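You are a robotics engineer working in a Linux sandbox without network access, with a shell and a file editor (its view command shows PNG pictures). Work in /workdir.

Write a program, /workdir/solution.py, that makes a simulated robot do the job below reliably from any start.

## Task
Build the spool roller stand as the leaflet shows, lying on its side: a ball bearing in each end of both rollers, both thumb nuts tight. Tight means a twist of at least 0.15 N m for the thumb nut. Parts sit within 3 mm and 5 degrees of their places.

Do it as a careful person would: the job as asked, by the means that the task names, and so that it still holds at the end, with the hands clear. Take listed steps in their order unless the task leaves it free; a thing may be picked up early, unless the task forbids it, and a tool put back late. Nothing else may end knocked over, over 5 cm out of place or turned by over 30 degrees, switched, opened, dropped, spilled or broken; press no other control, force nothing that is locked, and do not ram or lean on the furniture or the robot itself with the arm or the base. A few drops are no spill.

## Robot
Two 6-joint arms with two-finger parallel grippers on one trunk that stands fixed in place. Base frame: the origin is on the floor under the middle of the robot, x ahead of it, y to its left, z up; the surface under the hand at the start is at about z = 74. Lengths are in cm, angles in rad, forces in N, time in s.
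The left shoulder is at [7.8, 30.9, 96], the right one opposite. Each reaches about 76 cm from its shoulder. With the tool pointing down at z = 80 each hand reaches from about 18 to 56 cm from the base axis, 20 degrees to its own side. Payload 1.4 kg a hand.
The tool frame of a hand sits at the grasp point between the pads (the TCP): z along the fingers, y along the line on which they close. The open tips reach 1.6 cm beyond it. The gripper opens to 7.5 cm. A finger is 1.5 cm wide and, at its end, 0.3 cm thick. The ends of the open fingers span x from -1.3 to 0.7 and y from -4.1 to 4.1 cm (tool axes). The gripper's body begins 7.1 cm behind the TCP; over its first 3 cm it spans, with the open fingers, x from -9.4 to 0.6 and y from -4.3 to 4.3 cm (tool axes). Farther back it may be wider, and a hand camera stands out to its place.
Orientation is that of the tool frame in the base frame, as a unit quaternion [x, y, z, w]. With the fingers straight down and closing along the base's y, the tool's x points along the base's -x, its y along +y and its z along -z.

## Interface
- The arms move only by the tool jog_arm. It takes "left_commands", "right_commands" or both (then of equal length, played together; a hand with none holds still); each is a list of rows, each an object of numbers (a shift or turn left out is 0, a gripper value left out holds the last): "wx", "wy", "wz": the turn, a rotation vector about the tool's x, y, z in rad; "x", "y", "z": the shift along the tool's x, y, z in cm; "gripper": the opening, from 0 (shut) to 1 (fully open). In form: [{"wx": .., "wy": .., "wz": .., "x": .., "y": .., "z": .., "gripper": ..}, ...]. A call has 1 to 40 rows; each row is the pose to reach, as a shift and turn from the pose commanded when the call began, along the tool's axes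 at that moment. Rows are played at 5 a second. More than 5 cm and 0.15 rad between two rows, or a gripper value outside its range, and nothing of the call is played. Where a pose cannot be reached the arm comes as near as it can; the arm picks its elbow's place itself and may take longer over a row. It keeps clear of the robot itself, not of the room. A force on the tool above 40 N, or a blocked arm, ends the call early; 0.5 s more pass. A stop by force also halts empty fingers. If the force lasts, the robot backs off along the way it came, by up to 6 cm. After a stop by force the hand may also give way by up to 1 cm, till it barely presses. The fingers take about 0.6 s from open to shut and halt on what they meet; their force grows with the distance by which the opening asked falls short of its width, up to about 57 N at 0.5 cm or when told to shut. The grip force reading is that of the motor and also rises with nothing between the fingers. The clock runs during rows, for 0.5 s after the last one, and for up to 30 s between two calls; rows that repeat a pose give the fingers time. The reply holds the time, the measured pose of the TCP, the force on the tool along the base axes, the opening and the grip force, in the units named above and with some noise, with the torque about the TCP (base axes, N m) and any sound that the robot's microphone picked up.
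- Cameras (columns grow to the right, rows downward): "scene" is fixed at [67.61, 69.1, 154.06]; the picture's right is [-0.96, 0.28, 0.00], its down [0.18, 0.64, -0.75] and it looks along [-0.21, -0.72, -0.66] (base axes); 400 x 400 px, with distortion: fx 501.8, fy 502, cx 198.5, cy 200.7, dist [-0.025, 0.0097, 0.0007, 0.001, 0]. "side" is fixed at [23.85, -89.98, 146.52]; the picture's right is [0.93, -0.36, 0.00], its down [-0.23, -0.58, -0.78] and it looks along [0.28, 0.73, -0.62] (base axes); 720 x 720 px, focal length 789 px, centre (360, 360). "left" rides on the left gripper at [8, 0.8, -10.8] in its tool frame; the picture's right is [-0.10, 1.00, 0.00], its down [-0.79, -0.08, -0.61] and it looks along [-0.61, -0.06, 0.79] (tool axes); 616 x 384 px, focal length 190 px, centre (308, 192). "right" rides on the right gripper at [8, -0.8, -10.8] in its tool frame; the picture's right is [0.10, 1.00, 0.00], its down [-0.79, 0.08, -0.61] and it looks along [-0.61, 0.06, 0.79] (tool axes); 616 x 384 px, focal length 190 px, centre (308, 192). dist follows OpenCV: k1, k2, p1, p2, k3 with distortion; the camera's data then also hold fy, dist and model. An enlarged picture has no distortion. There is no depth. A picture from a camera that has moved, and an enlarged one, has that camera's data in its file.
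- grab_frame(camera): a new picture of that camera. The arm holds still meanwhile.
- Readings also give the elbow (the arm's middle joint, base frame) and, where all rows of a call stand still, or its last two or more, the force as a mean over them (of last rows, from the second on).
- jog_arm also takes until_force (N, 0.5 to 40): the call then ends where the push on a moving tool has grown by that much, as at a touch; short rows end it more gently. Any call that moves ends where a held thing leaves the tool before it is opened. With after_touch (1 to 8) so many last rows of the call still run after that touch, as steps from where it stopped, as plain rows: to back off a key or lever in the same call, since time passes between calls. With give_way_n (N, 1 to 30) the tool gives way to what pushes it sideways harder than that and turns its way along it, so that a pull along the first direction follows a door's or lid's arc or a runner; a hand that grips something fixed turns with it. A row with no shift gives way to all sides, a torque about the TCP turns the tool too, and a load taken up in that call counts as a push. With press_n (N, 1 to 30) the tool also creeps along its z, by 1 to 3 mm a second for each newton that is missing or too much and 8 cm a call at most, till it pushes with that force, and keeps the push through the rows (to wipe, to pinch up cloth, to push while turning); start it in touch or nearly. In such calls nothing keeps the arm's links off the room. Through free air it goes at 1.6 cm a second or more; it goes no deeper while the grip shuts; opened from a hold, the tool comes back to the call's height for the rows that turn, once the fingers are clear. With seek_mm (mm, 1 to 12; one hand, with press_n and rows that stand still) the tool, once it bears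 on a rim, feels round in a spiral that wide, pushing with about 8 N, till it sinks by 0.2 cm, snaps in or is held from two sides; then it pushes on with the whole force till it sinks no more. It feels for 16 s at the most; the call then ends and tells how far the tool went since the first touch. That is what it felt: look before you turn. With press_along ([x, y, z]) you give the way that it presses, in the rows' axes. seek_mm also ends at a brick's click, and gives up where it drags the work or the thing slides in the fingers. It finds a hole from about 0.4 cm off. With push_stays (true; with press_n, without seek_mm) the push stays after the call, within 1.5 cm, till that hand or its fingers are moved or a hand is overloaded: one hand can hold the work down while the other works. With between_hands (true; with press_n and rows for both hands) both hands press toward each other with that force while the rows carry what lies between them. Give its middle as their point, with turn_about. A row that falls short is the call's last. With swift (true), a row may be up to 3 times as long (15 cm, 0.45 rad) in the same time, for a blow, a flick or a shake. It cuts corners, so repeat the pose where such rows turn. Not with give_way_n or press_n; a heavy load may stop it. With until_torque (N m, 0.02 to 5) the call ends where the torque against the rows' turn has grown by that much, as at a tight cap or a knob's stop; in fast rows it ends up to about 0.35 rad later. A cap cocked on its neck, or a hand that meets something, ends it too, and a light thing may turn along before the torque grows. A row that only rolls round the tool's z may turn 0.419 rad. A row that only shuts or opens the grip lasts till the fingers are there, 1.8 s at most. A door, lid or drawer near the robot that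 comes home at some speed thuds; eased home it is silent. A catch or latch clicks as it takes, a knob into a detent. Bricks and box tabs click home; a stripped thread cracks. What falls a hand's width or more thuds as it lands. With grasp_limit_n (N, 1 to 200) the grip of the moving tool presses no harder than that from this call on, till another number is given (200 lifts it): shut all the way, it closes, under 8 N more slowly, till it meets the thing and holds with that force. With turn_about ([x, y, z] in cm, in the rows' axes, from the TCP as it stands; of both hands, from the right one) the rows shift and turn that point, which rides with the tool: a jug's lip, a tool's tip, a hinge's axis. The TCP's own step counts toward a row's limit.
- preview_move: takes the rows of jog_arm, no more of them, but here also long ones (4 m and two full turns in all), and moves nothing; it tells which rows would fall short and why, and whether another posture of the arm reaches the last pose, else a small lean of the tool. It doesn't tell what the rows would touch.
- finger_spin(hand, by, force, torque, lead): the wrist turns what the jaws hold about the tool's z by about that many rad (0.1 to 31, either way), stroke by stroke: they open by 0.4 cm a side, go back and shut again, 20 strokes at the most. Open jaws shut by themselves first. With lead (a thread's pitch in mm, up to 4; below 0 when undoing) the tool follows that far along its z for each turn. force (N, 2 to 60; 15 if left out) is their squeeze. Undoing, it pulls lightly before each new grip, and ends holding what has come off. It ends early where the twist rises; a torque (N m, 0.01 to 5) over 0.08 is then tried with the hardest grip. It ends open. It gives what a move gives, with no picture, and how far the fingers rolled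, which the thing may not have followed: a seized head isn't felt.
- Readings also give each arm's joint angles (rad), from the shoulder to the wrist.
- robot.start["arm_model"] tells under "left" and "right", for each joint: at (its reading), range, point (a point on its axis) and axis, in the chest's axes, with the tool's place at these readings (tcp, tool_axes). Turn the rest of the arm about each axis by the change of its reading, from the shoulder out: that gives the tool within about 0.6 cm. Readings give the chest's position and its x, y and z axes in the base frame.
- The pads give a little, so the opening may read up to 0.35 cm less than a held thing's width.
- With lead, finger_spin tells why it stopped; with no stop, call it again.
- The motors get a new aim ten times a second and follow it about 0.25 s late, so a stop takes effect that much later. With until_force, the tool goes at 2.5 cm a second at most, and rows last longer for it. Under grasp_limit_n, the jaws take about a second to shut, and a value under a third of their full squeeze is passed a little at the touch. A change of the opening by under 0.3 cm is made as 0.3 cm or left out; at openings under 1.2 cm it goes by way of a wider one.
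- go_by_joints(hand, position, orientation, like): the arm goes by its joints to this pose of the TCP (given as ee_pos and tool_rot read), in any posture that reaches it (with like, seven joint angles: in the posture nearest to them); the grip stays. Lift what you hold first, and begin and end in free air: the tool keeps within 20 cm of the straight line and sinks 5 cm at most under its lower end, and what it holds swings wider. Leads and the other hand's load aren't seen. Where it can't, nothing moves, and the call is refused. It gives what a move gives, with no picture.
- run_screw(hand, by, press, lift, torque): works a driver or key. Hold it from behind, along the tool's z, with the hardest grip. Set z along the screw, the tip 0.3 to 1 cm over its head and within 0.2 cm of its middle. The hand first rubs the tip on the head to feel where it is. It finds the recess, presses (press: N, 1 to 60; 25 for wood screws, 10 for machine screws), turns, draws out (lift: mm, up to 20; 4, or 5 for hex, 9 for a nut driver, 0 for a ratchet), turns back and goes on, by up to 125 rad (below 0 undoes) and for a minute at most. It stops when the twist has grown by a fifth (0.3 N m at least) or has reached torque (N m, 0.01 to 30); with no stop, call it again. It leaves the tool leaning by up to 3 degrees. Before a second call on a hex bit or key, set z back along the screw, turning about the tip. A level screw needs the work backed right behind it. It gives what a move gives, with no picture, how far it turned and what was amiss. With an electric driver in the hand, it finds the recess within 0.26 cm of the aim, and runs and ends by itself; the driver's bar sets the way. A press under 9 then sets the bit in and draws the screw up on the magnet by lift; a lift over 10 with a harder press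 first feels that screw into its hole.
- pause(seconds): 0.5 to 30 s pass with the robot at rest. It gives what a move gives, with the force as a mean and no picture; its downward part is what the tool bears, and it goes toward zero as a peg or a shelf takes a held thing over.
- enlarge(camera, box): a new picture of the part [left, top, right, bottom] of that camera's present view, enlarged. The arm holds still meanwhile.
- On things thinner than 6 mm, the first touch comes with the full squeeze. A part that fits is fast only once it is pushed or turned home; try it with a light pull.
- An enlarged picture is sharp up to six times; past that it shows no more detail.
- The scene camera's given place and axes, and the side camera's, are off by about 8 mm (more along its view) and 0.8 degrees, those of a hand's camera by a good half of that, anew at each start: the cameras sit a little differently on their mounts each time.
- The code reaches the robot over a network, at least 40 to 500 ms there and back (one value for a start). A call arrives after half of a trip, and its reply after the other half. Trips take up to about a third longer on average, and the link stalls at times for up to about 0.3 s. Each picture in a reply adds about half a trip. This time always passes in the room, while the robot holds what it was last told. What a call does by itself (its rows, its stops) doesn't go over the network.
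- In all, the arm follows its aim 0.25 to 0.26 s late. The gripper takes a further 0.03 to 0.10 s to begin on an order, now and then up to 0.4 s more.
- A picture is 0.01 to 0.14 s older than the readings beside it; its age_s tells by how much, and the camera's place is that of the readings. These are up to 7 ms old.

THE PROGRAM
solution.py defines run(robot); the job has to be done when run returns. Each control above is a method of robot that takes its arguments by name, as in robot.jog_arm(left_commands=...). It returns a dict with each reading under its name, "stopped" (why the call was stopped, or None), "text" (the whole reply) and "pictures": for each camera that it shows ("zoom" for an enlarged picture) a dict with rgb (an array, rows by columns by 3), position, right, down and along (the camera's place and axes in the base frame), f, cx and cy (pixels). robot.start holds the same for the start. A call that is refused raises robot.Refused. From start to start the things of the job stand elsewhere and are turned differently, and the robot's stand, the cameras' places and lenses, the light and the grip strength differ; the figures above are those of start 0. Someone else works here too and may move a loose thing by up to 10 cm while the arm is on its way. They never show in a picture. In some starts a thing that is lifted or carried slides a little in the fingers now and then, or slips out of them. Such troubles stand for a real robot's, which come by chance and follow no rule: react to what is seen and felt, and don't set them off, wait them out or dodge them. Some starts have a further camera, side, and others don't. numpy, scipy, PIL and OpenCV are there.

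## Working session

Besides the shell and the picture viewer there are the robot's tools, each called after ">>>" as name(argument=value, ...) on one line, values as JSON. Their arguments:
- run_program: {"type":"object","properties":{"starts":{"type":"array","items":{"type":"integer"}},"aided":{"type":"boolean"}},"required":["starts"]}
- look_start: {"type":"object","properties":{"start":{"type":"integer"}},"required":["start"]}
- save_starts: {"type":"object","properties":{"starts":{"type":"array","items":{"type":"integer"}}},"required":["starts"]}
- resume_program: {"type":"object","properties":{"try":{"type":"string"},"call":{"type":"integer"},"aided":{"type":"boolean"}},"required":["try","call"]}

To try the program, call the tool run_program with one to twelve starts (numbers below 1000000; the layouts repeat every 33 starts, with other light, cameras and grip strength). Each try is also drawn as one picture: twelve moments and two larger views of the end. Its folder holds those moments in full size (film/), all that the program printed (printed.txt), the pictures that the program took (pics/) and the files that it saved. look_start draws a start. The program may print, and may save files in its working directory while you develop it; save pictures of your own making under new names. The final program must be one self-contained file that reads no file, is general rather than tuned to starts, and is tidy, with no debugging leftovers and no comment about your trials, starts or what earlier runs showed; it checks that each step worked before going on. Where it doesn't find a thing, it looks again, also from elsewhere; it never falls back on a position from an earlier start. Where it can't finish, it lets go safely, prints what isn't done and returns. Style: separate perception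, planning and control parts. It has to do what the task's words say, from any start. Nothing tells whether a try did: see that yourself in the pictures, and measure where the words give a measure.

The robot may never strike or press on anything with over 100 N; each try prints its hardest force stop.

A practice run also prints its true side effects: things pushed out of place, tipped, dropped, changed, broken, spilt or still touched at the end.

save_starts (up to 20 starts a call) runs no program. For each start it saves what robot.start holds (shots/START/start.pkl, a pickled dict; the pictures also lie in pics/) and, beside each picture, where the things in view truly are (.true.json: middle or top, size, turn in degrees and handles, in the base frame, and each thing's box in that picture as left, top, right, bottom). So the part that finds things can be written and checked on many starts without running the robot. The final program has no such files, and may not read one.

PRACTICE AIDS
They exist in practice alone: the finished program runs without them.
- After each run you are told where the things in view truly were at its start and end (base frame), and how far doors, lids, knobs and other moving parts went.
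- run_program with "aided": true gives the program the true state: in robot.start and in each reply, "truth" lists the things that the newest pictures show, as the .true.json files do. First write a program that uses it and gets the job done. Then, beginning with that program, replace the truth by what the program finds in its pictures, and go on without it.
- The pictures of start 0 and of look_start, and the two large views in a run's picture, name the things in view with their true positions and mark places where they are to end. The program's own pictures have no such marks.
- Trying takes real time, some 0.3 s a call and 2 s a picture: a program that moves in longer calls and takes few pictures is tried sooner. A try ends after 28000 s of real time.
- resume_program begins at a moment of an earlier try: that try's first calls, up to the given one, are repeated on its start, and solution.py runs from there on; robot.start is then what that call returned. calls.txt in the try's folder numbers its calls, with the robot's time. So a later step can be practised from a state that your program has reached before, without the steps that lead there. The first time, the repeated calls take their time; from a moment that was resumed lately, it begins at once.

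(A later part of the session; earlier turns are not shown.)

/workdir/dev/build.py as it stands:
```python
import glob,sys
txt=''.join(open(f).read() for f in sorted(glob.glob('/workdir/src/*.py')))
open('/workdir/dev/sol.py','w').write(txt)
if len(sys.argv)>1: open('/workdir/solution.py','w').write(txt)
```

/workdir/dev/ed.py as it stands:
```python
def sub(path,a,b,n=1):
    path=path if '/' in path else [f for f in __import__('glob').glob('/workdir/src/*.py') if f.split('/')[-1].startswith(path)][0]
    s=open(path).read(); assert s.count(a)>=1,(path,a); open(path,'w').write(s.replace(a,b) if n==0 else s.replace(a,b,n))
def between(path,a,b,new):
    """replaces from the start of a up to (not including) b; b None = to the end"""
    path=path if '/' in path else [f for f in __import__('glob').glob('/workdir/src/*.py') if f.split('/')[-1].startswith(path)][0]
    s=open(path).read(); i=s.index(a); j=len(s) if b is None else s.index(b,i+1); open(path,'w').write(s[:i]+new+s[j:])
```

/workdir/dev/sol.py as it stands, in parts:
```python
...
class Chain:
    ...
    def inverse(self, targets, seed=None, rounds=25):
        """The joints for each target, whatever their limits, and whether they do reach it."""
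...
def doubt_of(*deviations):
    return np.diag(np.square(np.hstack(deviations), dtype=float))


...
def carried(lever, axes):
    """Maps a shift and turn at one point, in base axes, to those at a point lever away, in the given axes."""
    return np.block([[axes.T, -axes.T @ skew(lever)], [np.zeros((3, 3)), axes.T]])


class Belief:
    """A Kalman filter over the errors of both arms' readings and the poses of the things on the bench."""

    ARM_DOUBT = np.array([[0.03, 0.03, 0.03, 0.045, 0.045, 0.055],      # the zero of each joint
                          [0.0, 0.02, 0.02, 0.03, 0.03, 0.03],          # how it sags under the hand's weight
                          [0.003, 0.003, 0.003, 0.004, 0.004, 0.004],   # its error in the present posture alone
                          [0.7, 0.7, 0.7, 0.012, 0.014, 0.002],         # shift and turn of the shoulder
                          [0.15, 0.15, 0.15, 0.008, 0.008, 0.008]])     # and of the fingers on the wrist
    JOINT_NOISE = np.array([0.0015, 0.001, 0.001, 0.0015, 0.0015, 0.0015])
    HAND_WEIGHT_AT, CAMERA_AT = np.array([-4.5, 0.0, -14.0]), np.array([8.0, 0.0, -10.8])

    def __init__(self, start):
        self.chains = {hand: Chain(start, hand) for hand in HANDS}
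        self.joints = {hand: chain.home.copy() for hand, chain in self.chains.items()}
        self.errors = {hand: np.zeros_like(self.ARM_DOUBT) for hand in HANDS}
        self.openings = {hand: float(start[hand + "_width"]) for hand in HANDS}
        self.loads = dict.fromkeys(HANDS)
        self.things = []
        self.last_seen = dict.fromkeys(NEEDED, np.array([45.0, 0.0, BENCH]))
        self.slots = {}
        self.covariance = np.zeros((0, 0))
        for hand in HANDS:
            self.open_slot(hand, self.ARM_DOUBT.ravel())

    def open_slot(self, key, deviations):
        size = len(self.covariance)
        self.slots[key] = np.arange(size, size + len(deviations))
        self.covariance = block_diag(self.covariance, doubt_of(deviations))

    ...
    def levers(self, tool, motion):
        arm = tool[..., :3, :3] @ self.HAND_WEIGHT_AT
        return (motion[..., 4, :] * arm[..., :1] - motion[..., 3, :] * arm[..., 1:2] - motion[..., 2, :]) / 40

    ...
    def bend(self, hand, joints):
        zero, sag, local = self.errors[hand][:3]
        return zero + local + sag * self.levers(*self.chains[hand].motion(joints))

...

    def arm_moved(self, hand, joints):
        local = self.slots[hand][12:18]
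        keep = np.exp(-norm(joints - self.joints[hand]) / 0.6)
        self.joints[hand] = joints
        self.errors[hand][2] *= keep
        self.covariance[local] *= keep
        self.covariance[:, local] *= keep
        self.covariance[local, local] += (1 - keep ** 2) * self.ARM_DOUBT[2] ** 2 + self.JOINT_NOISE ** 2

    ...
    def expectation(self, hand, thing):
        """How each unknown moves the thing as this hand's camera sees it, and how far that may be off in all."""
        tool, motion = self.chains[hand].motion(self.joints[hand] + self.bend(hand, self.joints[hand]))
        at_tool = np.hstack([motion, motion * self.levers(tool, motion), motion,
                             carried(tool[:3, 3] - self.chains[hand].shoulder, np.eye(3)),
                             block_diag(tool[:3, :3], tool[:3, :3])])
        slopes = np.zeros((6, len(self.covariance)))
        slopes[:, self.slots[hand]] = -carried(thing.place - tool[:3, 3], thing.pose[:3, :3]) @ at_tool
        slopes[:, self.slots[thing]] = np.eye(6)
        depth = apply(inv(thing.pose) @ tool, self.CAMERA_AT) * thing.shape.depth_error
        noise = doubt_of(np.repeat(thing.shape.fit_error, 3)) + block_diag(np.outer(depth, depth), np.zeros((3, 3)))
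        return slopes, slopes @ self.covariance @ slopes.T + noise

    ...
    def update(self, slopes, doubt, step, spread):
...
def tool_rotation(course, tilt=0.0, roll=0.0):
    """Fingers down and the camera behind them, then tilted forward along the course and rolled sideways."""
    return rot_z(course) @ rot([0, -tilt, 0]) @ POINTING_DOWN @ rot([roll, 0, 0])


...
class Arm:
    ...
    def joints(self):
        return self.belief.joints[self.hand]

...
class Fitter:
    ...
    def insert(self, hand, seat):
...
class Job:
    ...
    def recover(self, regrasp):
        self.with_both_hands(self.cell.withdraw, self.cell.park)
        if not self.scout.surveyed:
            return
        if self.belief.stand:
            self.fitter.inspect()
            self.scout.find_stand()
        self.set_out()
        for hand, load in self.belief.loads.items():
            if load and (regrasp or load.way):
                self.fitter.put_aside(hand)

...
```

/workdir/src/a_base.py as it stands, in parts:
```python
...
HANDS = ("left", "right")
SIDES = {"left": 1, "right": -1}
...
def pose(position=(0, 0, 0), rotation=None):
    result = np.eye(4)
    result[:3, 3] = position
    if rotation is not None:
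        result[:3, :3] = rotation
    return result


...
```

```bash
cd /workdir; cat src/e_eye.py; cat src/i_scout.py
```

```text
# ======================================================================================
# Perception: colours, the bare bench, and the hand cameras
# ======================================================================================

def colour_masks(picture):
    red, green, blue = np.moveaxis(cv2.GaussianBlur(picture.rgb, (0, 0), 0.6), -1, 0) + 1e-3
    green, blue = green / red, blue / red
    seal = ((green < 0.76) & (blue > 0.42 + 0.4 * (green - 0.7)) & (blue > 0.1 + 0.6 * green) & (red > 0.35)).astype(np.uint8)
    return {"wood": (green > 0.62) & (green < 0.8) & (blue > 0.26) & (blue < 0.5) & (red > 0.3),
            "orange": (green < 0.59) & (blue < 0.23) & (red > 0.5),
            "red": cv2.dilate(seal, np.ones((3, 3), np.uint8)) > 0,
            "blue": (blue > 1.4) & (blue * red > 0.2),
            "pale": (blue > 0.52) & (blue < 1.1) & (red > 0.55),
            "dark": (red < 0.45) & (blue > 0.42) & (blue < 1.3)}


def along_axis(bottom, top, aside=0.0):
    return np.linspace(bottom, top, 6)[:, None] * UP + [0, aside, 0]


@dataclass
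class Look:
    """How a part shows in a wide picture; the points of all but long parts are laid out for an eye at +x."""
    colour: str
    core: np.ndarray              # points that have the colour
    beside: np.ndarray            # points that mostly have not
    ground: np.ndarray            # points on the bench around it
    bare: float                   # the share of them that has to be wood
    spread: float
    long: bool = False            # whether the points are laid out in the part's own axes


LOOKS = {
    PLATE: Look("orange", rectangle(6.6, 1.7, 0.8, 0.1, 1.0)[0], rectangle(8.5, 3.7, 0.4, 0.1, 1.0)[0],
                rectangle(9.5, 5.0, 0, 0.1, 2.0)[0], 0.45, 7.5, True),
    BRACE: Look("blue", along_axis(1.5, 8.5), circle(4.5, 5.0, count=12)[0], circle(6.5, 0, count=16)[0], 0.3, 3.5),
    ROLLER: Look("pale", np.vstack([along_axis(0.5, 6, -0.9), along_axis(0.5, 6, 0.9), circle(1.6, 7.4, count=6)[0]]),
                 np.vstack([along_axis(0.5, 7.4, -2.7), along_axis(0.5, 7.4, 2.7), [(2.9, 0, 0), (-3.2, 0, 7.4)] * 2]),
                 circle(3.0, 0, count=16)[0], 0.4, 2.0),
    NUT: Look("dark", circle(0.9, 0.9, count=8)[0], circle(2.4, 0.6, count=12)[0], circle(2.8, 0, count=16)[0], 0.55, 1.5),
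    BEARING: Look("red", circle(0.78, 0.7, count=10)[0], circle(1.7, 0.7, count=10)[0], circle(5.0, 0, count=16)[0], 0.3, 1.5),
    LYING_BRACE: Look("blue", rectangle(3.4, 1.5, 0.8, 0.1, 0.8)[0], rectangle(5.4, 3.1, 0.4, 0.1, 1.0)[0],
                      rectangle(6.0, 4.0, 0, 0.1, 2.0)[0], 0.3, 4.0, True),
    LYING_ROLLER: Look("pale", rectangle(3.0, 0.8, 1.9, 0.1, 0.8)[0], rectangle(5.2, 3.0, 1.9, 0.1, 1.0)[0],
                       rectangle(6.0, 4.0, 0, 0.1, 2.0)[0], 0.3, 3.0, True),
}
BENCH_X, BENCH_Y = np.arange(12, 88, 0.25), np.arange(-80, 80, 0.25)


def kind_of(shape):
    return PLATE if isinstance(shape, Plate) else shape


def bench_grid(stride=1):
    x, y = np.meshgrid(BENCH_X[::stride], BENCH_Y[::stride], indexing="ij")
    return np.stack([x, y, np.full_like(x, BENCH)], -1)


def mask_at(picture, mask, points):
    column, row = np.moveaxis(np.clip(np.round(picture.project(points)).astype(int), 0, picture.size - 1), -1, 0)
    return mask[row, column]


def coloured_share(picture, mask, points):
    """For each row of points: the share of the visible ones that have the colour, and the share that is visible."""
    seen = picture.sees(points.reshape(-1, 3)).reshape(points.shape[:-1])
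    return (mask_at(picture, mask, points) & seen).sum(-1) / np.maximum(seen.sum(-1), 1), seen.mean(-1)


def sightings(picture, masks, shape, rest):
    """Rough poses at which the colours of the picture suggest this part, the likeliest first."""
    look = LOOKS[shape]
    mask = masks[look.colour]
    cells = bench_grid(1 if look.spread < 2 else 2).reshape(-1, 3) + rest * UP
    away = picture.pose[:3, 3] - cells
    cells = cells[(np.linalg.norm(away, axis=1) < 52) & (unit(away)[:, 2] > 0.5)]
    probes = cells[:, None] + (circle(0.9, look.core[0, 2], count=4)[0] if look.long else look.core[::3])
    cells = cells[mask_at(picture, mask, probes).mean(1) > 0.6]
    cells = cells[picture.sees(cells + look.core.mean(0))]
    away = picture.pose[:3, 3] - cells
    found = []
    for yaws in np.arange(0, np.pi, 10 * DEG)[:, None] if look.long else [np.arctan2(away[:, 1], away[:, 0])]:
        if not len(cells):
            break
        turns = Rotation.from_rotvec(np.broadcast_to(yaws, len(cells))[:, None] * UP).as_matrix()
        inside, visible = coloured_share(picture, mask, cells[:, None] + look.core @ np.swapaxes(turns, 1, 2))
        likely = (inside > 0.75) & (visible > 0.55)
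        places, turns = cells[likely], turns[likely]
        outside, _ = coloured_share(picture, mask, places[:, None] + look.beside @ np.swapaxes(turns, 1, 2))
        wood, _ = coloured_share(picture, masks["wood"], places[:, None] + look.ground @ np.swapaxes(turns, 1, 2) - rest * UP)
        scores = inside[likely] - outside + 0.2 * visible[likely]
        keep = (scores > 0.75) & (outside < 0.35) & (wood > look.bare)
        found += zip(scores[keep], poses(places[keep], turns[keep]))
    kept = []
    for _, where in sorted(found, key=lambda entry: -entry[0]):
        if all(norm(where[:3, 3] - other[:3, 3]) > 1.5 * look.spread for other in kept):
            kept.append(where)
    return kept


def stand_sightings(picture, stand):
    """Rough poses of the stand: its side plate shows whole, but the other parts hide some of its axle plate."""
    masks = colour_masks(picture)
    if stand.has(SIDE_PLATE):
        return [shifted(where, -UP * SidePlate.seat) for where in sightings(picture, masks, PLATE, SidePlate.seat)]
    near = cv2.dilate(masks["orange"].astype(np.uint8), np.ones((35, 35), np.uint8)) > 0
    masks["orange"] |= near & (masks["pale"] | masks["blue"])
    return sightings(picture, masks, PLATE, 0.0)


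def shows_boss(picture, fit):
    """Whether a nut that has been fitted as upright is in truth flipped; its outline is much the same."""
    return find_shape(FLIPPED_NUT, [picture], fit.pose, doubt_of([0.25] * 3, [0.002] * 3)).merit > fit.merit


def patches(picture, shape, blockers):
    """The middles of those patches over the bench that have a part's colour, and that no known solid explains."""
    look = LOOKS[kind_of(shape)]
    cells = bench_grid() + 1.1 * UP
    coloured = mask_at(picture, colour_masks(picture)[look.colour], cells)
    coloured[coloured] = picture.sees(cells[coloured], blockers)
    count, labels = cv2.connectedComponents(cv2.dilate(coloured.astype(np.uint8), np.ones((5, 5), np.uint8)))
    found = [cells[coloured & (labels == label)] for label in range(1, count)]
    return [patch.mean(0) for patch in found if 0.25 < np.linalg.norm(patch.std(0)) / shape.extent * 2 < 2]


def leaning_fits(way, picture, point, blockers):
    """Fits of a part that lies this way or leans from it, from all sides, with its middle about behind this point."""
    middle = picture.on_level(picture.project(point), BENCH + 0.4 + way.middle[2])
    doubt = doubt_of(1.0, 1.0, 1.0, 0.2, 0.2, 0.2 if way.symmetry else 1e-4)
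    for tip, quarter in itertools.product((0, 28, 52), range(0, 360, 90)):
        guesses = [pose(middle, rot_z(turn * DEG) @ rot([tip * DEG, 0, 0])) @ pose(-way.middle)
                   for turn in range(quarter, quarter + 90, 10)]
        start, _ = search_shape(way, picture, guesses, 0.5 + way.extent / 3, blockers)
        yield fit_shape(way, [picture], start, doubt, np.clip(way.extent / 7, 0.25, 0.8), blockers)


def likeliest_way(shape, shots, point):
    """The way and the pose in which a part fits these pictures of a point, each with its blockers, if it does."""
    best, result = 0.0, (None, None)
    for way in [shape] + [way for way in FALLEN if way.part is shape]:
        for fit in (fit for picture, blockers in shots for fit in leaning_fits(way, picture, point, blockers)):
            if fit.good(way.evidence) and apply(fit.pose, way.skin())[:, 2].min() < BENCH + 2:
                views = [find_shape(way, [picture], fit.pose, doubt_of([0.25] * 3, [0.002] * 3), blockers)
                         for picture, blockers in shots]
                merit = sum(view.merit for view in views) * (1 - 0.1 * lean(fit.pose))
                if merit > best and sum(view.good(way.evidence) for view in views) > 1:
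                    best, result = merit, (way, fit.pose)
    return result


class BenchMap:
    """Where nothing but the parts is on the bench, on a grid of half centimetres."""
    SPACING = 0.5

    def __init__(self):
        self.cells = bench_grid(2)
        self.bare = np.zeros(self.cells.shape[:2], bool)
        self.inland = np.zeros(self.cells.shape[:2])          # how far each cell lies behind the near edge
        self.room = np.zeros(self.cells.shape[:2])            # how far from the nearest covered cell; below 0 if covered

    def draw(self, pictures, things):
        cells = self.cells.reshape(-1, 3)
        for picture in pictures:
            steep = unit(picture.pose[:3, 3] - cells)[:, 2] > 0.4
            wood = cv2.erode(colour_masks(picture)["wood"].astype(np.uint8), np.ones((2, 2), np.uint8)) > 0
            self.bare |= (steep & mask_at(picture, wood, cells) & picture.sees(cells)).reshape(self.bare.shape)
        for thing in things:
            if thing.place[2] < BENCH + 0.3:
                self.bare |= self.beneath(thing, 1.0)
        x, y = self.cells[..., 0], self.cells[..., 1]
        stretches = self.distances(self.bare) > 1.2
        columns = stretches.any(0) & (np.abs(y[0]) < 50)
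        slope, offset = siegelslopes(x[stretches.argmax(0), 0][columns] - 1.2, y[0, columns])
        self.inland = x - offset - slope * y
        self.bare &= self.inland > 0
        self.room = self.distances(self.bare) - self.distances(~self.bare)

    def index(self, points):
        steps = np.round((np.asarray(points)[..., :2] - self.cells[0, 0, :2]) / self.SPACING).astype(int)
        return tuple(np.moveaxis(np.clip(steps, 0, np.array(self.bare.shape) - 1), -1, 0))

    def holds(self, point):
        """Whether this point is over the bench."""
        return self.room[self.index(point)] > -4 and self.inland[self.index(point)] > 0

    def distances(self, mask):
        """For each cell, how far it is to the nearest one outside the mask."""
        return cv2.distanceTransform(mask.astype(np.uint8), cv2.DIST_L2, 5) * self.SPACING

    def beneath(self, thing, margin):
        """The cells that a part covers."""
        local = apply(inv(upright(thing.pose)), self.cells)[..., :2]
        return np.all(np.abs(local) < np.abs(thing.shape.skin()).max(0)[:2] + margin, axis=-1)

    def clutter(self):
        """Points on top of whatever covers the bench: low if it is narrow, and rising if it is wide."""
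        covered = ((self.inland > 2) & (np.cumsum(self.bare, axis=0) > 0) & (self.room < -0.6))[::2, ::2]
        heights = np.where(self.room > -3.5, 2.3, np.minimum(1 - 1.8 * self.room, 28))[::2, ::2]
        return self.cells[::2, ::2][covered] + heights[covered][:, None] * UP


def tool_reading(reply, hand):
    return pose(reply[hand + "_ee_pos"], Rotation.from_quat(reply[hand + "_tool_rot"]).as_matrix())


class Eye:
    """The camera of one hand; what it sees goes into the belief."""

    def __init__(self, robot, hand, belief):
        self.robot, self.hand, self.belief = robot, hand, belief
        first = robot.start["pictures"][hand]
        self.gains = colour_gains(first["rgb"])
        self.frame = Picture(first, self.gains)
        self.mount = inv(tool_reading(robot.start, hand)) @ self.frame.pose

    def aim(self, picture, tool=None):
        """Gives a picture the camera's pose and the gripper that hides a part of it."""
        tool = self.belief.tool(self.hand) if tool is None else tool
        picture.pose = tool @ self.mount
        picture.blockers = [s.grown(0.2).moved(tool) for s in gripper_solids(self.belief.openings[self.hand])]
        return picture

    def snap(self, points=None, margin=1.0):
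        """A new picture, enlarged as far as it still holds these points with a margin."""
        if points is None:
            return self.aim(Picture(self.robot.grab_frame(camera=self.hand)["pictures"][self.hand], self.gains))
        frame = self.aim(self.frame)
        pixels = np.clip(frame.project(points), 0, frame.size)
        border = margin * frame.f / norm(points.mean(0) - frame.pose[:3, 3])
        low, high = pixels.min(0) - border, pixels.max(0) + border
        half = frame.size / 2 * np.clip(((high - low) / frame.size).max(), 1 / 6, 0.98)
        middle = np.clip((low + high) / 2, half, frame.size - half)
        box = [float(edge) for edge in np.r_[middle - half, middle + half]]
        return self.aim(Picture(self.robot.enlarge(camera=self.hand, box=box)["pictures"]["zoom"], self.gains))

    def calibrate(self):
        """Finds how the camera truly sits on the hand; the bench has to be behind the fingers."""
        opening = self.belief.openings[self.hand]
        tips = np.array([(0, side * (opening / 2 + 1), z) for side in (-1, 1) for z in (1.6, -3.5)])
        mount = locate_camera(self.snap(apply(self.belief.tool(self.hand), tips), 1.5), self.mount, opening)
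        if mount is not None:
            self.mount = mount
        return mount is not None

    def blockers(self, without=None, with_load=True, tool=None):
        """The solids that may hide a thing: the other things, the other hand, and what the hands hold."""
        other = OTHER[self.hand]
        tools = {self.hand: self.belief.tool(self.hand) if tool is None else tool, other: self.belief.tool(other)}
        solids = [s for t in self.belief.things if t is not without for s in t.shape.solids_at(t.pose, 0.15)]
        solids += [s.grown(0.4).moved(tools[other]) for s in gripper_solids(self.belief.openings[other])]
        for hand, load in self.belief.loads.items():
            if load and (with_load or hand == other):
                solids += load.shape.solids_at(tools[hand] @ load.pose, 0.25)
        return solids

    def share_in_view(self, thing, tool=None):
        """How much of the thing's outline neither the picture's border nor anything else cuts off."""
        frame = self.aim(self.frame, tool)
        edges = thing.shape.edges(apply(inv(thing.pose), frame.pose[:3, 3]))
        seen = frame.sees(apply(thing.pose, edges.points), self.blockers(thing, tool=tool))
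        return float(seen @ edges.weights / max(edges.weights.sum(), 1e-9))

    def close_up(self, thing):
        _, doubt = self.belief.expectation(self.hand, thing)
        return self.snap(apply(thing.pose, thing.shape.skin()), 0.6 + min(2.5 * np.sqrt(np.diag(doubt)[:3].max()), 4))

    def examine(self, thing, pictures):
        """Fits the thing in these pictures, leaving the belief as it is."""
        pictures = [self.aim(picture) for picture in pictures]
        _, doubt = self.belief.expectation(self.hand, thing)
        return find_shape(thing.shape, pictures, thing.pose, doubt, self.blockers(thing))

    def locate(self, thing, pictures=None):
        """Looks at the thing and corrects the belief; tells whether it was there."""
        fit = self.examine(thing, pictures or [self.close_up(thing)])
        return fit.good(thing.shape.evidence) and self.belief.correct(self.hand, thing, fit)

    def part_on_stand(self, shape, seat, picture):
        """Where a part truly is on the stand, as a step from its seat; None if it is not about there."""
        stand = self.belief.stand
        blockers = self.blockers(stand) + stand.shape.without(shape, seat).solids_at(stand.pose, -0.05)
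        doubt = doubt_of(shape.play, shape.play, 0.15, 0.02, 0.02, 0.02 if shape.symmetry else 1e-4)
        fit = fit_shape(shape, [self.aim(picture)], stand.pose @ seat, doubt, 0.4, blockers)
        return difference(stand.pose @ seat, fit.pose) if fit.good(shape.evidence - 0.05, 15) else None

    def locate_load(self, doubt, picture=None):
        """Measures how the part sits in the fingers; doubt is given in the tool's axes."""
        load, tool = self.belief.loads[self.hand], self.belief.tool(self.hand)
        picture = self.aim(picture or self.snap(apply(tool @ load.pose, load.shape.skin()), 1.2))
        to_part = carried(load.pose[:3, 3] - FINGERTIPS, load.pose[:3, :3])
        doubt = to_part @ doubt @ to_part.T
        if not load.shape.symmetry:
            doubt[5], doubt[:, 5], doubt[5, 5] = 0, 0, 1e-8
        fit = find_shape(load.shape, [picture], tool @ load.pose, doubt, self.blockers(with_load=False))
        if not fit.good(load.shape.evidence):
            return False
        load.pose = inv(tool) @ fit.pose
        return True


# ======================================================================================
# The job: finding the parts
# ======================================================================================

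class Scout:
    """Looks over the bench for parts."""
    VIEWS = (((40, 16, 93), 45, 0), ((46, 40, 93), 55, 5), ((47, 24, 93), -20, 10),      # place, course and tilt
             ((40, 8, 93), -70, 0), ((29, 16, 93), 0, 0))                                # of the left hand

    def __init__(self, cell):
        self.cell, self.belief, self.planner = cell, cell.belief, cell.planner
        self.votes = collections.Counter()         # how much oftener each thing has been seen than missed
        self.hidden = collections.Counter()        # how many parts of each shape the last search for them did not find
        self.surveyed = False

    def views(self, hand):
        side = SIDES[hand]
        return [pose((x, side * y, z), tool_rotation(side * course * DEG, tilt * DEG))
                for (x, y, z), course, tilt in self.VIEWS]

    def calibrate(self, hand):
        self.cell.park(OTHER[hand])
        for view in self.views(hand):
            self.cell.travel(hand, view)
            if self.cell.eyes[hand].calibrate():
                return
        raise Trouble(f"the {hand} camera does not show the fingers clearly")

    def survey(self):
        """Finds the parts and the bare bench; seeing the parts from many sides also tells the arms' errors."""
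        shots = []
        for hand, eye in self.cell.eyes.items():
            self.calibrate(hand)
            for view in self.views(hand):
                picture = self.cell.look_from(hand, view)
                shots.append((eye, picture, self.belief.joints[hand]))
                self.recount(eye, picture)
                for kind in (PLATE, BRACE, ROLLER, NUT, BEARING):
                    self.votes.update(self.discover(eye, picture, kind, kind.rests[0], 0.6 if kind is PLATE else 0.02))
        self.sort_out()
        pictures = [eye.aim(picture, self.belief.tool(eye.hand, joints)) for eye, picture, joints in shots]
        self.cell.bench.draw(pictures, self.belief.things)
        self.surveyed = True

    def recount(self, eye, picture):
        for thing in sorted(self.belief.things, key=lambda thing: thing.shape.depth_error):
            if norm(thing.place - picture.pose[:3, 3]) < 55 and eye.share_in_view(thing) > 0.8:
                self.votes[thing] += 1 if eye.locate(thing, [picture]) or eye.locate(thing) else -1
                if not self.votes[thing]:
                    self.belief.remove(thing)

    def taken(self, kind, where, but=None):
        """Whether a known part of this kind is about at this place."""
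        pieces = [piece for thing in self.belief.things if thing is not but for piece in thing.shape.pieces(thing.pose)]
        middles = [apply(other, shape.middle) for shape, other in pieces if kind_of(shape) is kind.part]
        return any(norm(middle[:2] - where[:2, 3]) < min(2 * LOOKS[kind].spread, 5.0) for middle in middles)

    def discover(self, eye, picture, kind, rest, rise):
        """Takes those sightings into the belief, one by one, that a close-up bears out."""
        for where in sightings(eye.aim(picture), colour_masks(picture), kind, rest):
            if self.taken(kind, where):
                continue
            thing = self.belief.add(kind, where, 1.0, 0.15 if LOOKS[kind].long else 2.0, rise)
            if eye.share_in_view(thing) > 0.8 and eye.examine(thing, [picture]).good(kind.evidence - 0.05, 10):
                close_up = eye.snap(apply(where, kind.skin()), 2.0)
                fit = eye.examine(thing, [close_up])
                sure = fit.good(kind.evidence + 0.1) and not (kind is NUT and shows_boss(close_up, fit))
                if sure and not self.taken(kind, fit.pose, thing) and self.belief.correct(eye.hand, thing, fit):
                    yield thing
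                    continue
            self.belief.remove(thing)

    def sort_out(self):
        """Tells the plates apart by their height, and keeps the parts that have been seen most often."""
        for plate in self.belief.all(PLATE):
            plate.shape = AXLE_PLATE if plate.place[2] < BENCH + PLATE.rests[0] else SIDE_PLATE
        for shape, count in NEEDED.items():
            for thing in sorted(self.belief.all(shape), key=lambda thing: -self.votes[thing])[count:]:
                self.belief.remove(thing)
        for plate in self.belief.all(AXLE_PLATE) + self.belief.all(SIDE_PLATE):
            self.settle(plate)

    def settle(self, thing):
        """Puts a thing whose height was open on what it usually rests on, if it is about that high."""
        rest = min(thing.shape.rests, key=lambda rest: abs(BENCH + rest - thing.place[2]))
        if thing.shape is AXLE_PLATE or thing.place[2] < BENCH or abs(BENCH + rest - thing.place[2]) < 0.45:
            self.belief.rest_at(thing, rest)

    def shots(self, hand, views):
        """A wide picture from each of these poses that the hand gets to, with the eye that took it."""
        for view in views:
            with contextlib.suppress(Trouble):
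                yield self.cell.eyes[hand], self.cell.look_from(hand, view)

    def around(self, point):
        """Wide pictures of a place from three sides."""
        hand = self.planner.nearer_hand(point)
        return self.shots(hand, self.planner.vantages(hand, point))

    def tour(self, point):
        """Wide pictures of all the bench, first of the half in which this place is."""
        first = self.planner.nearer_hand(point)
        for hand in (first, OTHER[first]):
            yield from self.shots(hand, self.views(hand))

    def restock(self):
        """Looks for the parts that have gone; those that do not show are left till they are wanted."""
        for shape in NEEDED:
            if self.belief.lacking(shape) > self.hidden[shape]:
                self.search(shape, self.hidden[shape])
            self.hidden[shape] = self.belief.lacking(shape)

    def provide(self, shape):
        """Makes sure that a loose part of this shape is known."""
        self.restock()
        if not self.belief.all(shape) and not self.search(shape, self.hidden[shape] - 1):
            raise Lost(f"a {shape.name} is nowhere to be seen")

    def search(self, shape, spare):
        """Looks for parts of this shape till no more than so many are lacking; tells whether it got that far."""
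        return any(self.belief.lacking(shape) <= spare for _ in self.finds(shape))

    def finds(self, shape):
        """Takes in such parts one by one, upright or fallen, beginning where the last one was seen."""
        near = np.r_[self.belief.last_seen[shape][:2], BENCH]
        odd, seen_through = [], []
        for shots, patience in ((self.around(near), 3), (self.tour(near), 10)):
            for eye, picture in shots:
                self.cell.review(eye.hand, picture, near)
                spotted = list(self.spot(eye, picture, shape))
                odd += filter(self.cell.bench.holds, patches(eye.aim(picture), shape, eye.blockers()))
                yield from [thing for thing in spotted if self.borne_out(thing, picture)]
            for point in sorted(odd, key=lambda point: norm(point - near)):
                if len(seen_through) < patience and all(norm(point - other) > 3 for other in seen_through):
                    seen_through.append(point)
                    yield from self.make_out(shape, point)

    def spot(self, eye, picture, shape):
        """Takes in the parts of this shape that stand or lie level in a wide picture."""
        for way in (way for way in LOOKS if way.part is kind_of(shape)):
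            for thing in self.discover(eye, picture, way, np.mean((shape if way is PLATE else way).rests), 0.6):
                if way is PLATE:
                    low = thing.place[2] < BENCH + PLATE.rests[0]
                    thing.shape = AXLE_PLATE if low and self.belief.lacking(AXLE_PLATE) else SIDE_PLATE
                self.settle(thing)
                yield thing

    def borne_out(self, thing, picture):
        """Looks from another side at a thing that this picture has shown, and forgets it if it does not fit from there."""
        hand = self.planner.nearer_hand(thing.place)
        eye, seen_from = self.cell.eyes[hand], unit(picture.pose[:3, 3] - thing.place)
        views = [view for view in self.planner.vantages(hand, thing.place) if eye.share_in_view(thing, view) > 0.6]
        views.sort(key=lambda view: unit(apply(view, Belief.CAMERA_AT) - thing.place) @ seen_from)
        if next(self.shots(hand, views), None) and not self.cell.finds(hand, thing):
            self.belief.remove(thing)
        return thing in self.belief.things

    def make_out(self, shape, point):
        """Takes in a part that lies or leans in any way at this point, if close-ups from several sides agree on it."""
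        shots = []
        for eye, _ in self.around(point):
            shots.append((eye.snap(point[None], 1.5 * min(shape.extent, 8.0) + 0.5), eye.blockers()))
        way, where = likeliest_way(shape, shots, point)
        if way and all(norm(apply(other, part.middle) - apply(where, way.middle)) > 1.2
                       for part, other in self.belief.pieces() if part is shape):
            level = lean(where) < 8 * DEG
            thing = self.belief.add(way, upright(where) if level else where, 0.3, 0.05, 0.3, 0.002 if level else 0.05)
            self.cell.finds(eye.hand, thing)
            if level:
                self.settle(thing)
            yield thing

    def find_stand(self):
        """Makes sure where the stand is, and looks for it if it has gone."""
        stand = self.belief.stand
        for eye, picture in itertools.chain(self.around(stand.place + 6 * UP), self.tour(stand.place)):
            before = stand.pose
            self.belief.loosen(stand, 0.3, 0.03)
            if eye.share_in_view(stand) > 0.25 and eye.locate(stand):
                return
            for where in stand_sightings(eye.aim(picture), stand.shape):
                if not self.taken(PLATE, where, stand) and self.is_stand(eye, where, heading(before)):
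                    return
            self.belief.put(stand, before, 1.0, 0.1)
        raise Lost("the stand is nowhere to be seen")

    def is_stand(self, eye, where, last_heading):
        """Tries the stand both ways round at a sighting; in doubt it has been turned the shorter way."""
        stand = self.belief.stand
        picture = eye.snap(apply(where, stand.shape.skin()), 2.5)
        trials = []
        for guess in equivalents(stand.shape, where):
            self.belief.put(stand, guess, 1.0, 0.15)
            fit = eye.examine(stand, [picture])
            if fit.good(0.7):
                trials.append((fit.matched.mean() + 0.01 * np.cos(heading(guess) - last_heading), fit.pose))
        if trials:
            self.belief.put(stand, max(trials, key=lambda trial: trial[0])[1], 0.4, 0.03, 0.3)
            self.belief.rest_at(stand, 0.0)
        return bool(trials) and eye.locate(stand, [picture])
```

```bash
cd /workdir; rm -rf src_bak14; cp -r src src_bak14; cat > /tmp/e1.py <<'EOF'
import sys; sys.path.insert(0,'/workdir/dev')
from ed import sub, between
sub('d_','''    ARM_DOUBT = np.array([[0.03, 0.03, 0.03, 0.045, 0.045, 0.055],      # the zero of each joint
''','''    ARM_DOUBT = np.array([[0.03, 0.03, 0.03, 0.06, 0.05, 0.06],         # the zero of each joint
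''')
sub('d_','''                          [0.7, 0.7, 0.7, 0.012, 0.014, 0.002],         # shift and turn of the shoulder
''','''                          [2.0, 1.5, 1.0, 0.012, 0.014, 0.002],         # shift and turn of the shoulder
''')
sub('d_','''            self.open_slot(hand, self.ARM_DOUBT.ravel())

''','''            self.open_slot(hand, self.ARM_DOUBT.ravel())
        for hand, (x, y, z) in itertools.product(HANDS, ((32, 30, 92), (44, 16, 82))):
            self.trust_reading(hand, pose((x, SIDES[hand] * y, z), tool_rotation(0)))
        self.first_doubt = self.covariance.copy()

''')
sub('d_','''    def arm_moved(self, hand, joints):
''','''    def influence(self, hand, joints):
        """The tool's pose at these readings, and how each of the arm's errors shifts and turns it."""
        tool, motion = self.chains[hand].motion(joints + self.bend(hand, joints))
        return tool, np.hstack([motion, motion * self.levers(tool, motion), motion,
                                carried(tool[:3, 3] - self.chains[hand].shoulder, np.eye(3)),
                                block_diag(tool[:3, :3], tool[:3, :3])])

    def trust_reading(self, hand, tool):
        """The arm's errors turn the tool by some degrees, but together they shift it by some millimetres only."""
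        slopes = np.zeros((3, len(self.covariance)))
        slopes[:, self.slots[hand]] = self.influence(hand, self.chains[hand].inverse(tool)[0])[1][:3]
        self.update(slopes, slopes @ self.covariance @ slopes.T + doubt_of(1.0, 1.0, 0.6), np.zeros(3), 0)

    def doubt_arms(self):
        """After a mishap, what has been learnt of the arms' errors is less sure."""
        self.covariance[:len(self.first_doubt), :len(self.first_doubt)] += 0.03 * self.first_doubt

    def arm_moved(self, hand, joints):
''')
sub('d_','''        tool, motion = self.chains[hand].motion(self.joints[hand] + self.bend(hand, self.joints[hand]))
        at_tool = np.hstack([motion, motion * self.levers(tool, motion), motion,
                             carried(tool[:3, 3] - self.chains[hand].shoulder, np.eye(3)),
                             block_diag(tool[:3, :3], tool[:3, :3])])
''','''        tool, at_tool = self.influence(hand, self.joints[hand])
''')
sub('l_','''        if not self.scout.surveyed:
            return
''','''        if not self.scout.surveyed:
            return
        self.belief.doubt_arms()
''')
EOF
python3 /tmp/e1.py; python3 dev/build.py; sed -n 95,114p src/a_base.py; grep -n "def tool_rotation" -A6 src/*.py; grep -n "def doubt_of" -A5 src/*.py; cat dev/h.py
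```

```text
def stepped(p, step):
    return p @ pose(step[:3], rot(step[3:]))


def blend(a, b, share):
    return stepped(a, difference(a, b) * share)


def heading(p):
    return float(np.arctan2(p[1, 0], p[0, 0]))


def lean(p):
    return angle_between(p[:3, 2], UP)


def upright(p):
    """The same pose with its z axis turned to the vertical."""
    return pose(p[:3, 3], turn_between(p[:3, 2], UP) @ p[:3, :3])
src/f_plan.py:29:def tool_rotation(course, tilt=0.0, roll=0.0):
src/f_plan.py-30-    """Fingers down and the camera behind them, then tilted forward along the course and rolled sideways."""
src/f_plan.py-31-    return rot_z(course) @ rot([0, -tilt, 0]) @ POINTING_DOWN @ rot([roll, 0, 0])
src/f_plan.py-32-
src/f_plan.py-33-
src/f_plan.py-34-def course_of(tool):
src/f_plan.py-35-    return float(np.arctan2(-tool[0, 1], tool[1, 1]))
src/c_vision.py:229:def doubt_of(*deviations):
src/c_vision.py-230-    return np.diag(np.square(np.hstack(deviations), dtype=float))
src/c_vision.py-231-
src/c_vision.py-232-
src/c_vision.py-233-def find_shape(shape, pictures, guess, doubt, blockers=()):
src/c_vision.py-234-    """Fits a shape from the guess and, if that may be far off and does not fit well, after a coarse search."""
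"""dev harness: overlays, logging, checkpoints, repl"""
import sys,os,time,pickle,traceback,glob,io,contextlib
import numpy as np, cv2
import sol as S
np.set_printoptions(precision=2,suppress=True,linewidth=200)
class Rob:
    def __init__(s,r): s.r=r; s.start=r.start; s.n=0; s.t=0; s.truth={}; s.last=None; s.note(r.start)
    def note(s,rep):
        s.t=rep.get('t',s.t); s.last=rep
        if rep.get('truth'):
            s.tr=rep['truth']
            for t in s.tr:
                old=s.truth.setdefault(t['name'],[]); c=np.array(t['centre'])
                if t['foot_top_z'][0]<75.7 and not any(S.norm(c-o)<1.2 for o in old):
                    old.append(c)
                    if s.n: print(f"   NEW [{s.n}] {t['name']} {t['centre']} y{t['yaw']:.0f} t{t['tilt']}")
    def __getattr__(s,k):
        f=getattr(s.r,k)
        if k=='Refused' or not callable(f): return f
        def g(**kw):
            s.n+=1; rep=f(**kw); s.note(rep)
            odd=[l for l in rep['text'].split('\n') if l.strip() and not l.startswith(('stops so far','stopped in','left_','right_','chest','t:','left joints allow','right joints allow','truth'))]
            if k not in('enlarge','grab_frame') and (odd or G.get('text')): print(f'   [{s.n}] {k}:',' | '.join(odd) if not G.get('text') else rep['text'].replace('\n',' | '))
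            if rep.get('stopped'): print(f'   [{s.n}] {k} STOPPED:',rep['stopped'])
            return rep
        return g
G=dict(rob=None,k=0,save=True)
def base(pic):
    return np.clip(pic.rgb*165,0,255).astype(np.uint8)[...,::-1].copy()
def draw(im,pic,shape,where,blockers=(),col=None):
    m=S.measure_edges(shape,where,pic,0.05,blockers)
    if m is None: return im
    px=S.outline_in(pic,shape,where,blockers).pixels
    for o,f,p in zip(m[0],m[1],px):
        c=col or ((0,255,0) if f and abs(o)<max(1,.4*m[-1][0]) else (255,0,255))
        cv2.circle(im,tuple(int(v) for v in np.round(p)),1,c,-1)
    return im
def pack(P): return dict(rgb=np.clip(P.rgb*150+.5,0,255).astype(np.uint8),pose=P.pose,f=P.f,centre=P.centre,blockers=P.blockers)
def unpack(d):
    p=d['pose']; P=S.Picture(dict(rgb=d['rgb'],position=p[:3,3],right=p[:3,0],down=p[:3,1],along=p[:3,2],f=d['f'],cx=d['centre'][0]+.5,cy=d['centre'][1]+.5),np.ones(3)/150)
    P.blockers=d['blockers']; return P
def loadfit(path):
    shape,pics,guess,doubt,blockers,F=Un(open(path,'rb')).load()
    return shape,[unpack(d) for d in pics],guess,doubt,blockers,F
_find=S.find_shape
def find(shape,pics,guess,doubt,blockers=(),*a,**k):
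    F=_find(shape,pics,guess,doubt,blockers,*a,**k)
    rob=G['rob']; G['k']+=1
    d=S.difference(guess,F.pose)
    if G.get('verbose',True): print(f"   fit {G['k']:3d} [{rob.n}] {shape.name[:10]:10s} {F.matched.sum():3d}/{len(F.matched):3d} at {F.pose[:3,3]} d {d[:3]} {d[3:]/S.DEG} sd {np.sqrt(np.diag(doubt))[:3]}")
    if G.get('dump') and (G['dump']=='all' or not F.good(shape.evidence)):
        os.makedirs('f',exist_ok=True)
        with open(f"f/{G['k']:03d}.pkl",'wb') as f: Pk(f).dump((shape,[pack(P) for P in pics],guess,doubt,blockers,F))
    if G['save'] is True or (G['save']=='bad' and not F.good(0.7)):
        os.makedirs('f',exist_ok=True)
        for j,P in enumerate(pics):
            if P.f<200 and not G.get('wide'): continue
            cv2.imwrite(f"f/{G['k']:03d}{'_%d'%j if j else ''}_{shape.name.split()[0]}.jpg",draw(base(P),P,shape,F.pose,blockers))
    return F
S.find_shape=find
def wrap_robot(robot):
    G['rob']=Rob(robot); return G['rob']
class Pk(pickle.Pickler):
    def persistent_id(s,o):
        if isinstance(o,Rob): return 'rob'
        for k in ('PLATE','SIDE_PLATE','AXLE_PLATE','BEARING','ROLLER','BRACE','NUT','LYING_ROLLER','LYING_BRACE','EDGEWISE_BRACE','EDGEWISE_BEARING','EDGEWISE_NUT','FLIPPED_NUT','LYING_STAND'):
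            if o is getattr(S,k): return k
class Un(pickle.Unpickler):
    def find_class(s,m,n):
        if n=='Refused': return G['rob'].Refused if G['rob'] else ZeroDivisionError
        return super().find_class(m,n)
    def persistent_load(s,k): return G['rob'] if k=='rob' else getattr(S,k)
def save(obj,name):
    with open(f'ck_{name}.pkl','wb') as f: Pk(f).dump((obj,G['rob'].n,G['k']))
    print(f"== checkpoint {name} call {G['rob'].n} t={G['rob'].t} cpu={time.process_time():.0f}")
def load(path):
    obj,n,k=Un(open(path,'rb')).load()
    if G['rob'] is not None: G['rob'].n=n
    G['k']=k
    import collections
    if isinstance(obj,tuple) and hasattr(obj[0],'scout'): obj[0].scout.__dict__.setdefault('hidden',collections.Counter())
    return obj
def report(b,truth=None,votes={}):
    for t in b.things:
        e=''
        if truth:
            c=[u for u in truth if t.shape.name in u['name']]
            if c:
                u=min(c,key=lambda u:np.hypot(*(np.array(u['centre'][:2])-t.place[:2]))); e=f"err {t.place[:2]-u['centre'][:2]} {S.wrap(S.heading(t.pose)/S.DEG-u['yaw'],180) if t.shape.symmetry else 0:.1f}"
        print(t.shape.name.ljust(12),t.place,'%.0f'%(S.heading(t.pose)/S.DEG),votes.get(t),e)
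    for h in S.HANDS: print(h,(b.errors[h][:3]*1000).round(0).tolist(),b.errors[h][3:,:3].round(2).tolist(),(b.errors[h][3:,3:]*1000).round(0).tolist())
def repl(env,limit=900):
    t0=time.time()
    while time.time()-t0<limit:
        fs=sorted(glob.glob('/workdir/cmd/*.py'))
        if not fs: os.system('sleep 0.3'); continue
        code=open(fs[0]).read(); os.remove(fs[0]); out=io.StringIO()
        if code.strip()=='quit': return
        with contextlib.redirect_stdout(out):
            try: exec(code,env)
            except BaseException: print(traceback.format_exc())
        open(fs[0][:-3]+'.tmp','w').write(out.getvalue()); os.rename(fs[0][:-3]+'.tmp',fs[0][:-3]+'.out'); t0=time.time()
def tr(names,tag=''):
    out=[]
    for t in G['rob'].tr:
        if any(n in t['name'] for n in names): out.append(f"{t['name'].split()[-1] if 'plate' not in t['name'] else t['name']} {t['centre']} y{t['yaw']:.0f} t{t['tilt']} z{t['foot_top_z']}")
    print('   TRUTH',tag,' | '.join(out))
def shot(name,cam='side',pts=None,r=9):
    """enlarged outside view"""
    rob=G['rob']; pics=rob.start['pictures'] if cam in rob.start.get('pictures',{}) else None
    os.makedirs('f',exist_ok=True); G['k']+=1
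    d=G.setdefault('cam_'+cam,None) or rob.grab_frame(camera=cam)['pictures'][cam]; G['cam_'+cam]=d
    P=S.Picture(d,np.ones(3)); c=P.project(np.array(pts,float)); h=max(r*P.f/S.norm(P.pose[:3,3]-pts),P.size[0]/12)
    c=np.clip(c,h,P.size-h)
    im=rob.enlarge(camera=cam,box=[float(v) for v in np.r_[c-h,c+h]])['pictures']['zoom']['rgb']
    cv2.imwrite(f"f/{G['k']:03d}_{name}.jpg",im[...,::-1])
@contextlib.contextmanager
def logged():
    with open('log.txt','w',buffering=1) as f, contextlib.redirect_stdout(f):
        try: yield
        except Exception: print(traceback.format_exc())
    print(open('log.txt').read()[-100:])
MM=np.array([10,10,10,57.3,57.3,57.3])
def patch(cls,name,after=None,before=None):
    f=getattr(cls,name)
    def g(self,*a,**k):
        if before: before(self,*a,**k)
        r=f(self,*a,**k)
        if after: after(self,r,*a,**k)
        return r
    setattr(cls,name,g)
def rd(cell,h): r=cell.arms[h].reply; return f"F{r[h+'_force']} w{r[h+'_width']}"
def wn(way): return next((k for k,v in vars(S).items() if v is way and k.isupper()),'') if way else ''
def instrument():
    lw=S.likeliest_way
    def likeliest(shape,shots,point):
        os.makedirs('f',exist_ok=True); v=G.get('verbose',True); keep=dict(G); G.update(verbose=False,save=False,dump=None); t0=time.process_time()
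        r=lw(shape,shots,point); G.update(keep,verbose=v); G.setdefault('dump',None); G['k']+=1
        with open(f"f/odd{G['k']:03d}.pkl",'wb') as f: Pk(f).dump((shape,[(pack(P),b) for P,b in shots],point,getattr(G['rob'],'tr',[])))
        print('  ODD',G['k'],shape.name,point,r[0] and (wn(r[0]),S.apply(r[1],S.UP*r[0].height/2),round(S.lean(r[1])/S.DEG)),f'{time.process_time()-t0:.0f}s'); near_truth(shape.name.split()[-1]); return r
    S.likeliest_way=likeliest
    patch(S.Fitter,'tamp',before=lambda s,seat,press:print('  TAMP',s.gap,press))
    F,C,N=S.Fitter,S.Cell,S.Spinner; n=lambda:f"[{G['rob'].n}]"
    patch(F,'pick',before=lambda s,h,t,hold,way=None:print(f"  pick {wn(t.shape)}->{wn(way)} {n()} {t.shape.name} {h} at {t.place} tilt {S.tilt_of(t.pose@hold.tool)/S.DEG:.0f} course {S.course_of(t.pose@hold.tool)/S.DEG:.0f} cost {hold.cost:.1f}"))
    patch(C,'reach_for',after=lambda s,r,h,t,hold,rise:print('   pick miss',S.difference(t.pose@hold.tool,s.tool(h))*MM,rd(s,h)))
    patch(F,'pick',after=lambda s,r,h,t,hold,way=None:print('   in hand',S.difference(S.inv(hold.tool),s.belief.loads[h].pose)*MM,rd(s.cell,h)))
    patch(F,'measure',after=lambda s,r,h,seat,*a:print('   offset',n(),s.offset(h,seat)*MM))
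    patch(S.Plunge,'to',after=lambda s,r,b,step:print(f'   lowered {b:.2f} at {s.cell.tool(s.hand)[2,3]-s.zero[2,3]:.2f}',(s.cell.tool(s.hand)[:2,3]-s.zero[:2,3])*10,rd(s.cell,s.hand)))
    patch(F,'aimed_anew',after=lambda s,r,h,seat:print('   REAIM',(r.pose-seat.pose)[:3,3]*10))
    def arr(s,r,path,*a,**k):
        lag=s.lead+path[-1]-s.joints
        if not r or np.abs(s.lag-s.USUAL_LAG).max()>.022: print('   LAG',n(),s.hand,r,k,(lag*1000).round(),(s.lag*1000).round())
    patch(S.Arm,'arrive',after=arr)
    patch(F,'set_down',before=lambda s,h,goal,*a:print('  set down',[(g[:2,3],round(S.heading(g)/S.DEG)) for g in goal[:1]]))
    patch(S.Eye,'part_on_stand',after=lambda s,r,shape,*a:print('   on stand',shape.name,None if r is None else r*MM))
    def stroke(s,r,h,end,start,centre,angle,*a):
        t=[t for t in getattr(G['rob'],'tr',[]) if 'nut' in t['name'] and t['centre'][2]>80]; t=min(t,key=lambda t:S.norm(t['centre']-s.axle(end,9)),default=None)
        print(f"   stroke {n()} {h} {angle/S.DEG:.0f} tilt {S.tilt_of(start)/S.DEG:.0f} twist {r if r is None else round(r,2)} ({s.cell.arms[h].twist:.2f}) w{s.cell.arms[h].width:.2f} counted {s.heights[end]:.2f}",t and (t['foot_top_z'],t['yaw']),s.belief.stand.place[:2],'%.0f'%(S.heading(s.belief.stand.pose)/S.DEG))
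    patch(N,'stroke',after=stroke)
    def rec(s,regrasp):
        print('  RECOVER',n(),regrasp)
        try: cv2.imwrite(f"f/{G['k']:03d}_trouble.jpg",G['rob'].grab_frame(camera='scene')['pictures']['scene']['rgb'][...,::-1])
        except Exception as e: print(e)
    patch(S.Job,'recover',before=rec)
    def tinit(s,*a): Exception.__init__(s,*a); print('  TROUBLE',n(),type(s).__name__,*a,'<',' '.join(f.name for f in traceback.extract_stack()[-2:-9:-1] if f.name!='g'))
    S.Trouble.__init__=tinit
    patch(S.Scout,'search',before=lambda s,shape,spare:(print('  search',n(),shape.name,spare,s.belief.last_seen[shape]),near_truth(shape.name.split()[-1])))
    patch(S.Scout,'settle',after=lambda s,r,t:s.surveyed and print('  found',t.shape.name,t.place))
    patch(C,'forget',before=lambda s,t:print('  forget',n(),t.shape.name,t.place))
    patch(S.Scout,'find_stand',after=lambda s,r:print('  stand at',n(),s.belief.stand.place,'%.0f'%(S.heading(s.belief.stand.pose)/S.DEG)))
def near_truth(name):
    rob=G['rob']
    print('   truth:',[(t['centre'],t['tilt']) for t in getattr(rob,'tr',[]) if name in t['name']])
def drive(robot,ck=None,last=99):
    with logged():
        os.makedirs('f',exist_ok=True); rob=wrap_robot(robot); instrument()
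        job,first=load(ck) if ck else (S.Job(rob),0)
        for k,(name,step) in enumerate(job.steps()):
            if not first<=k<=last: continue
            save((job,k),f'{k:02d}'); print('STEP',k,name)
            job.attempt(step)
            if k==0: report(job.belief,robot.start.get('truth'),job.scout.votes)
        job.clear_hands()
        save((job,last+1),'end'); print('DONE')
```

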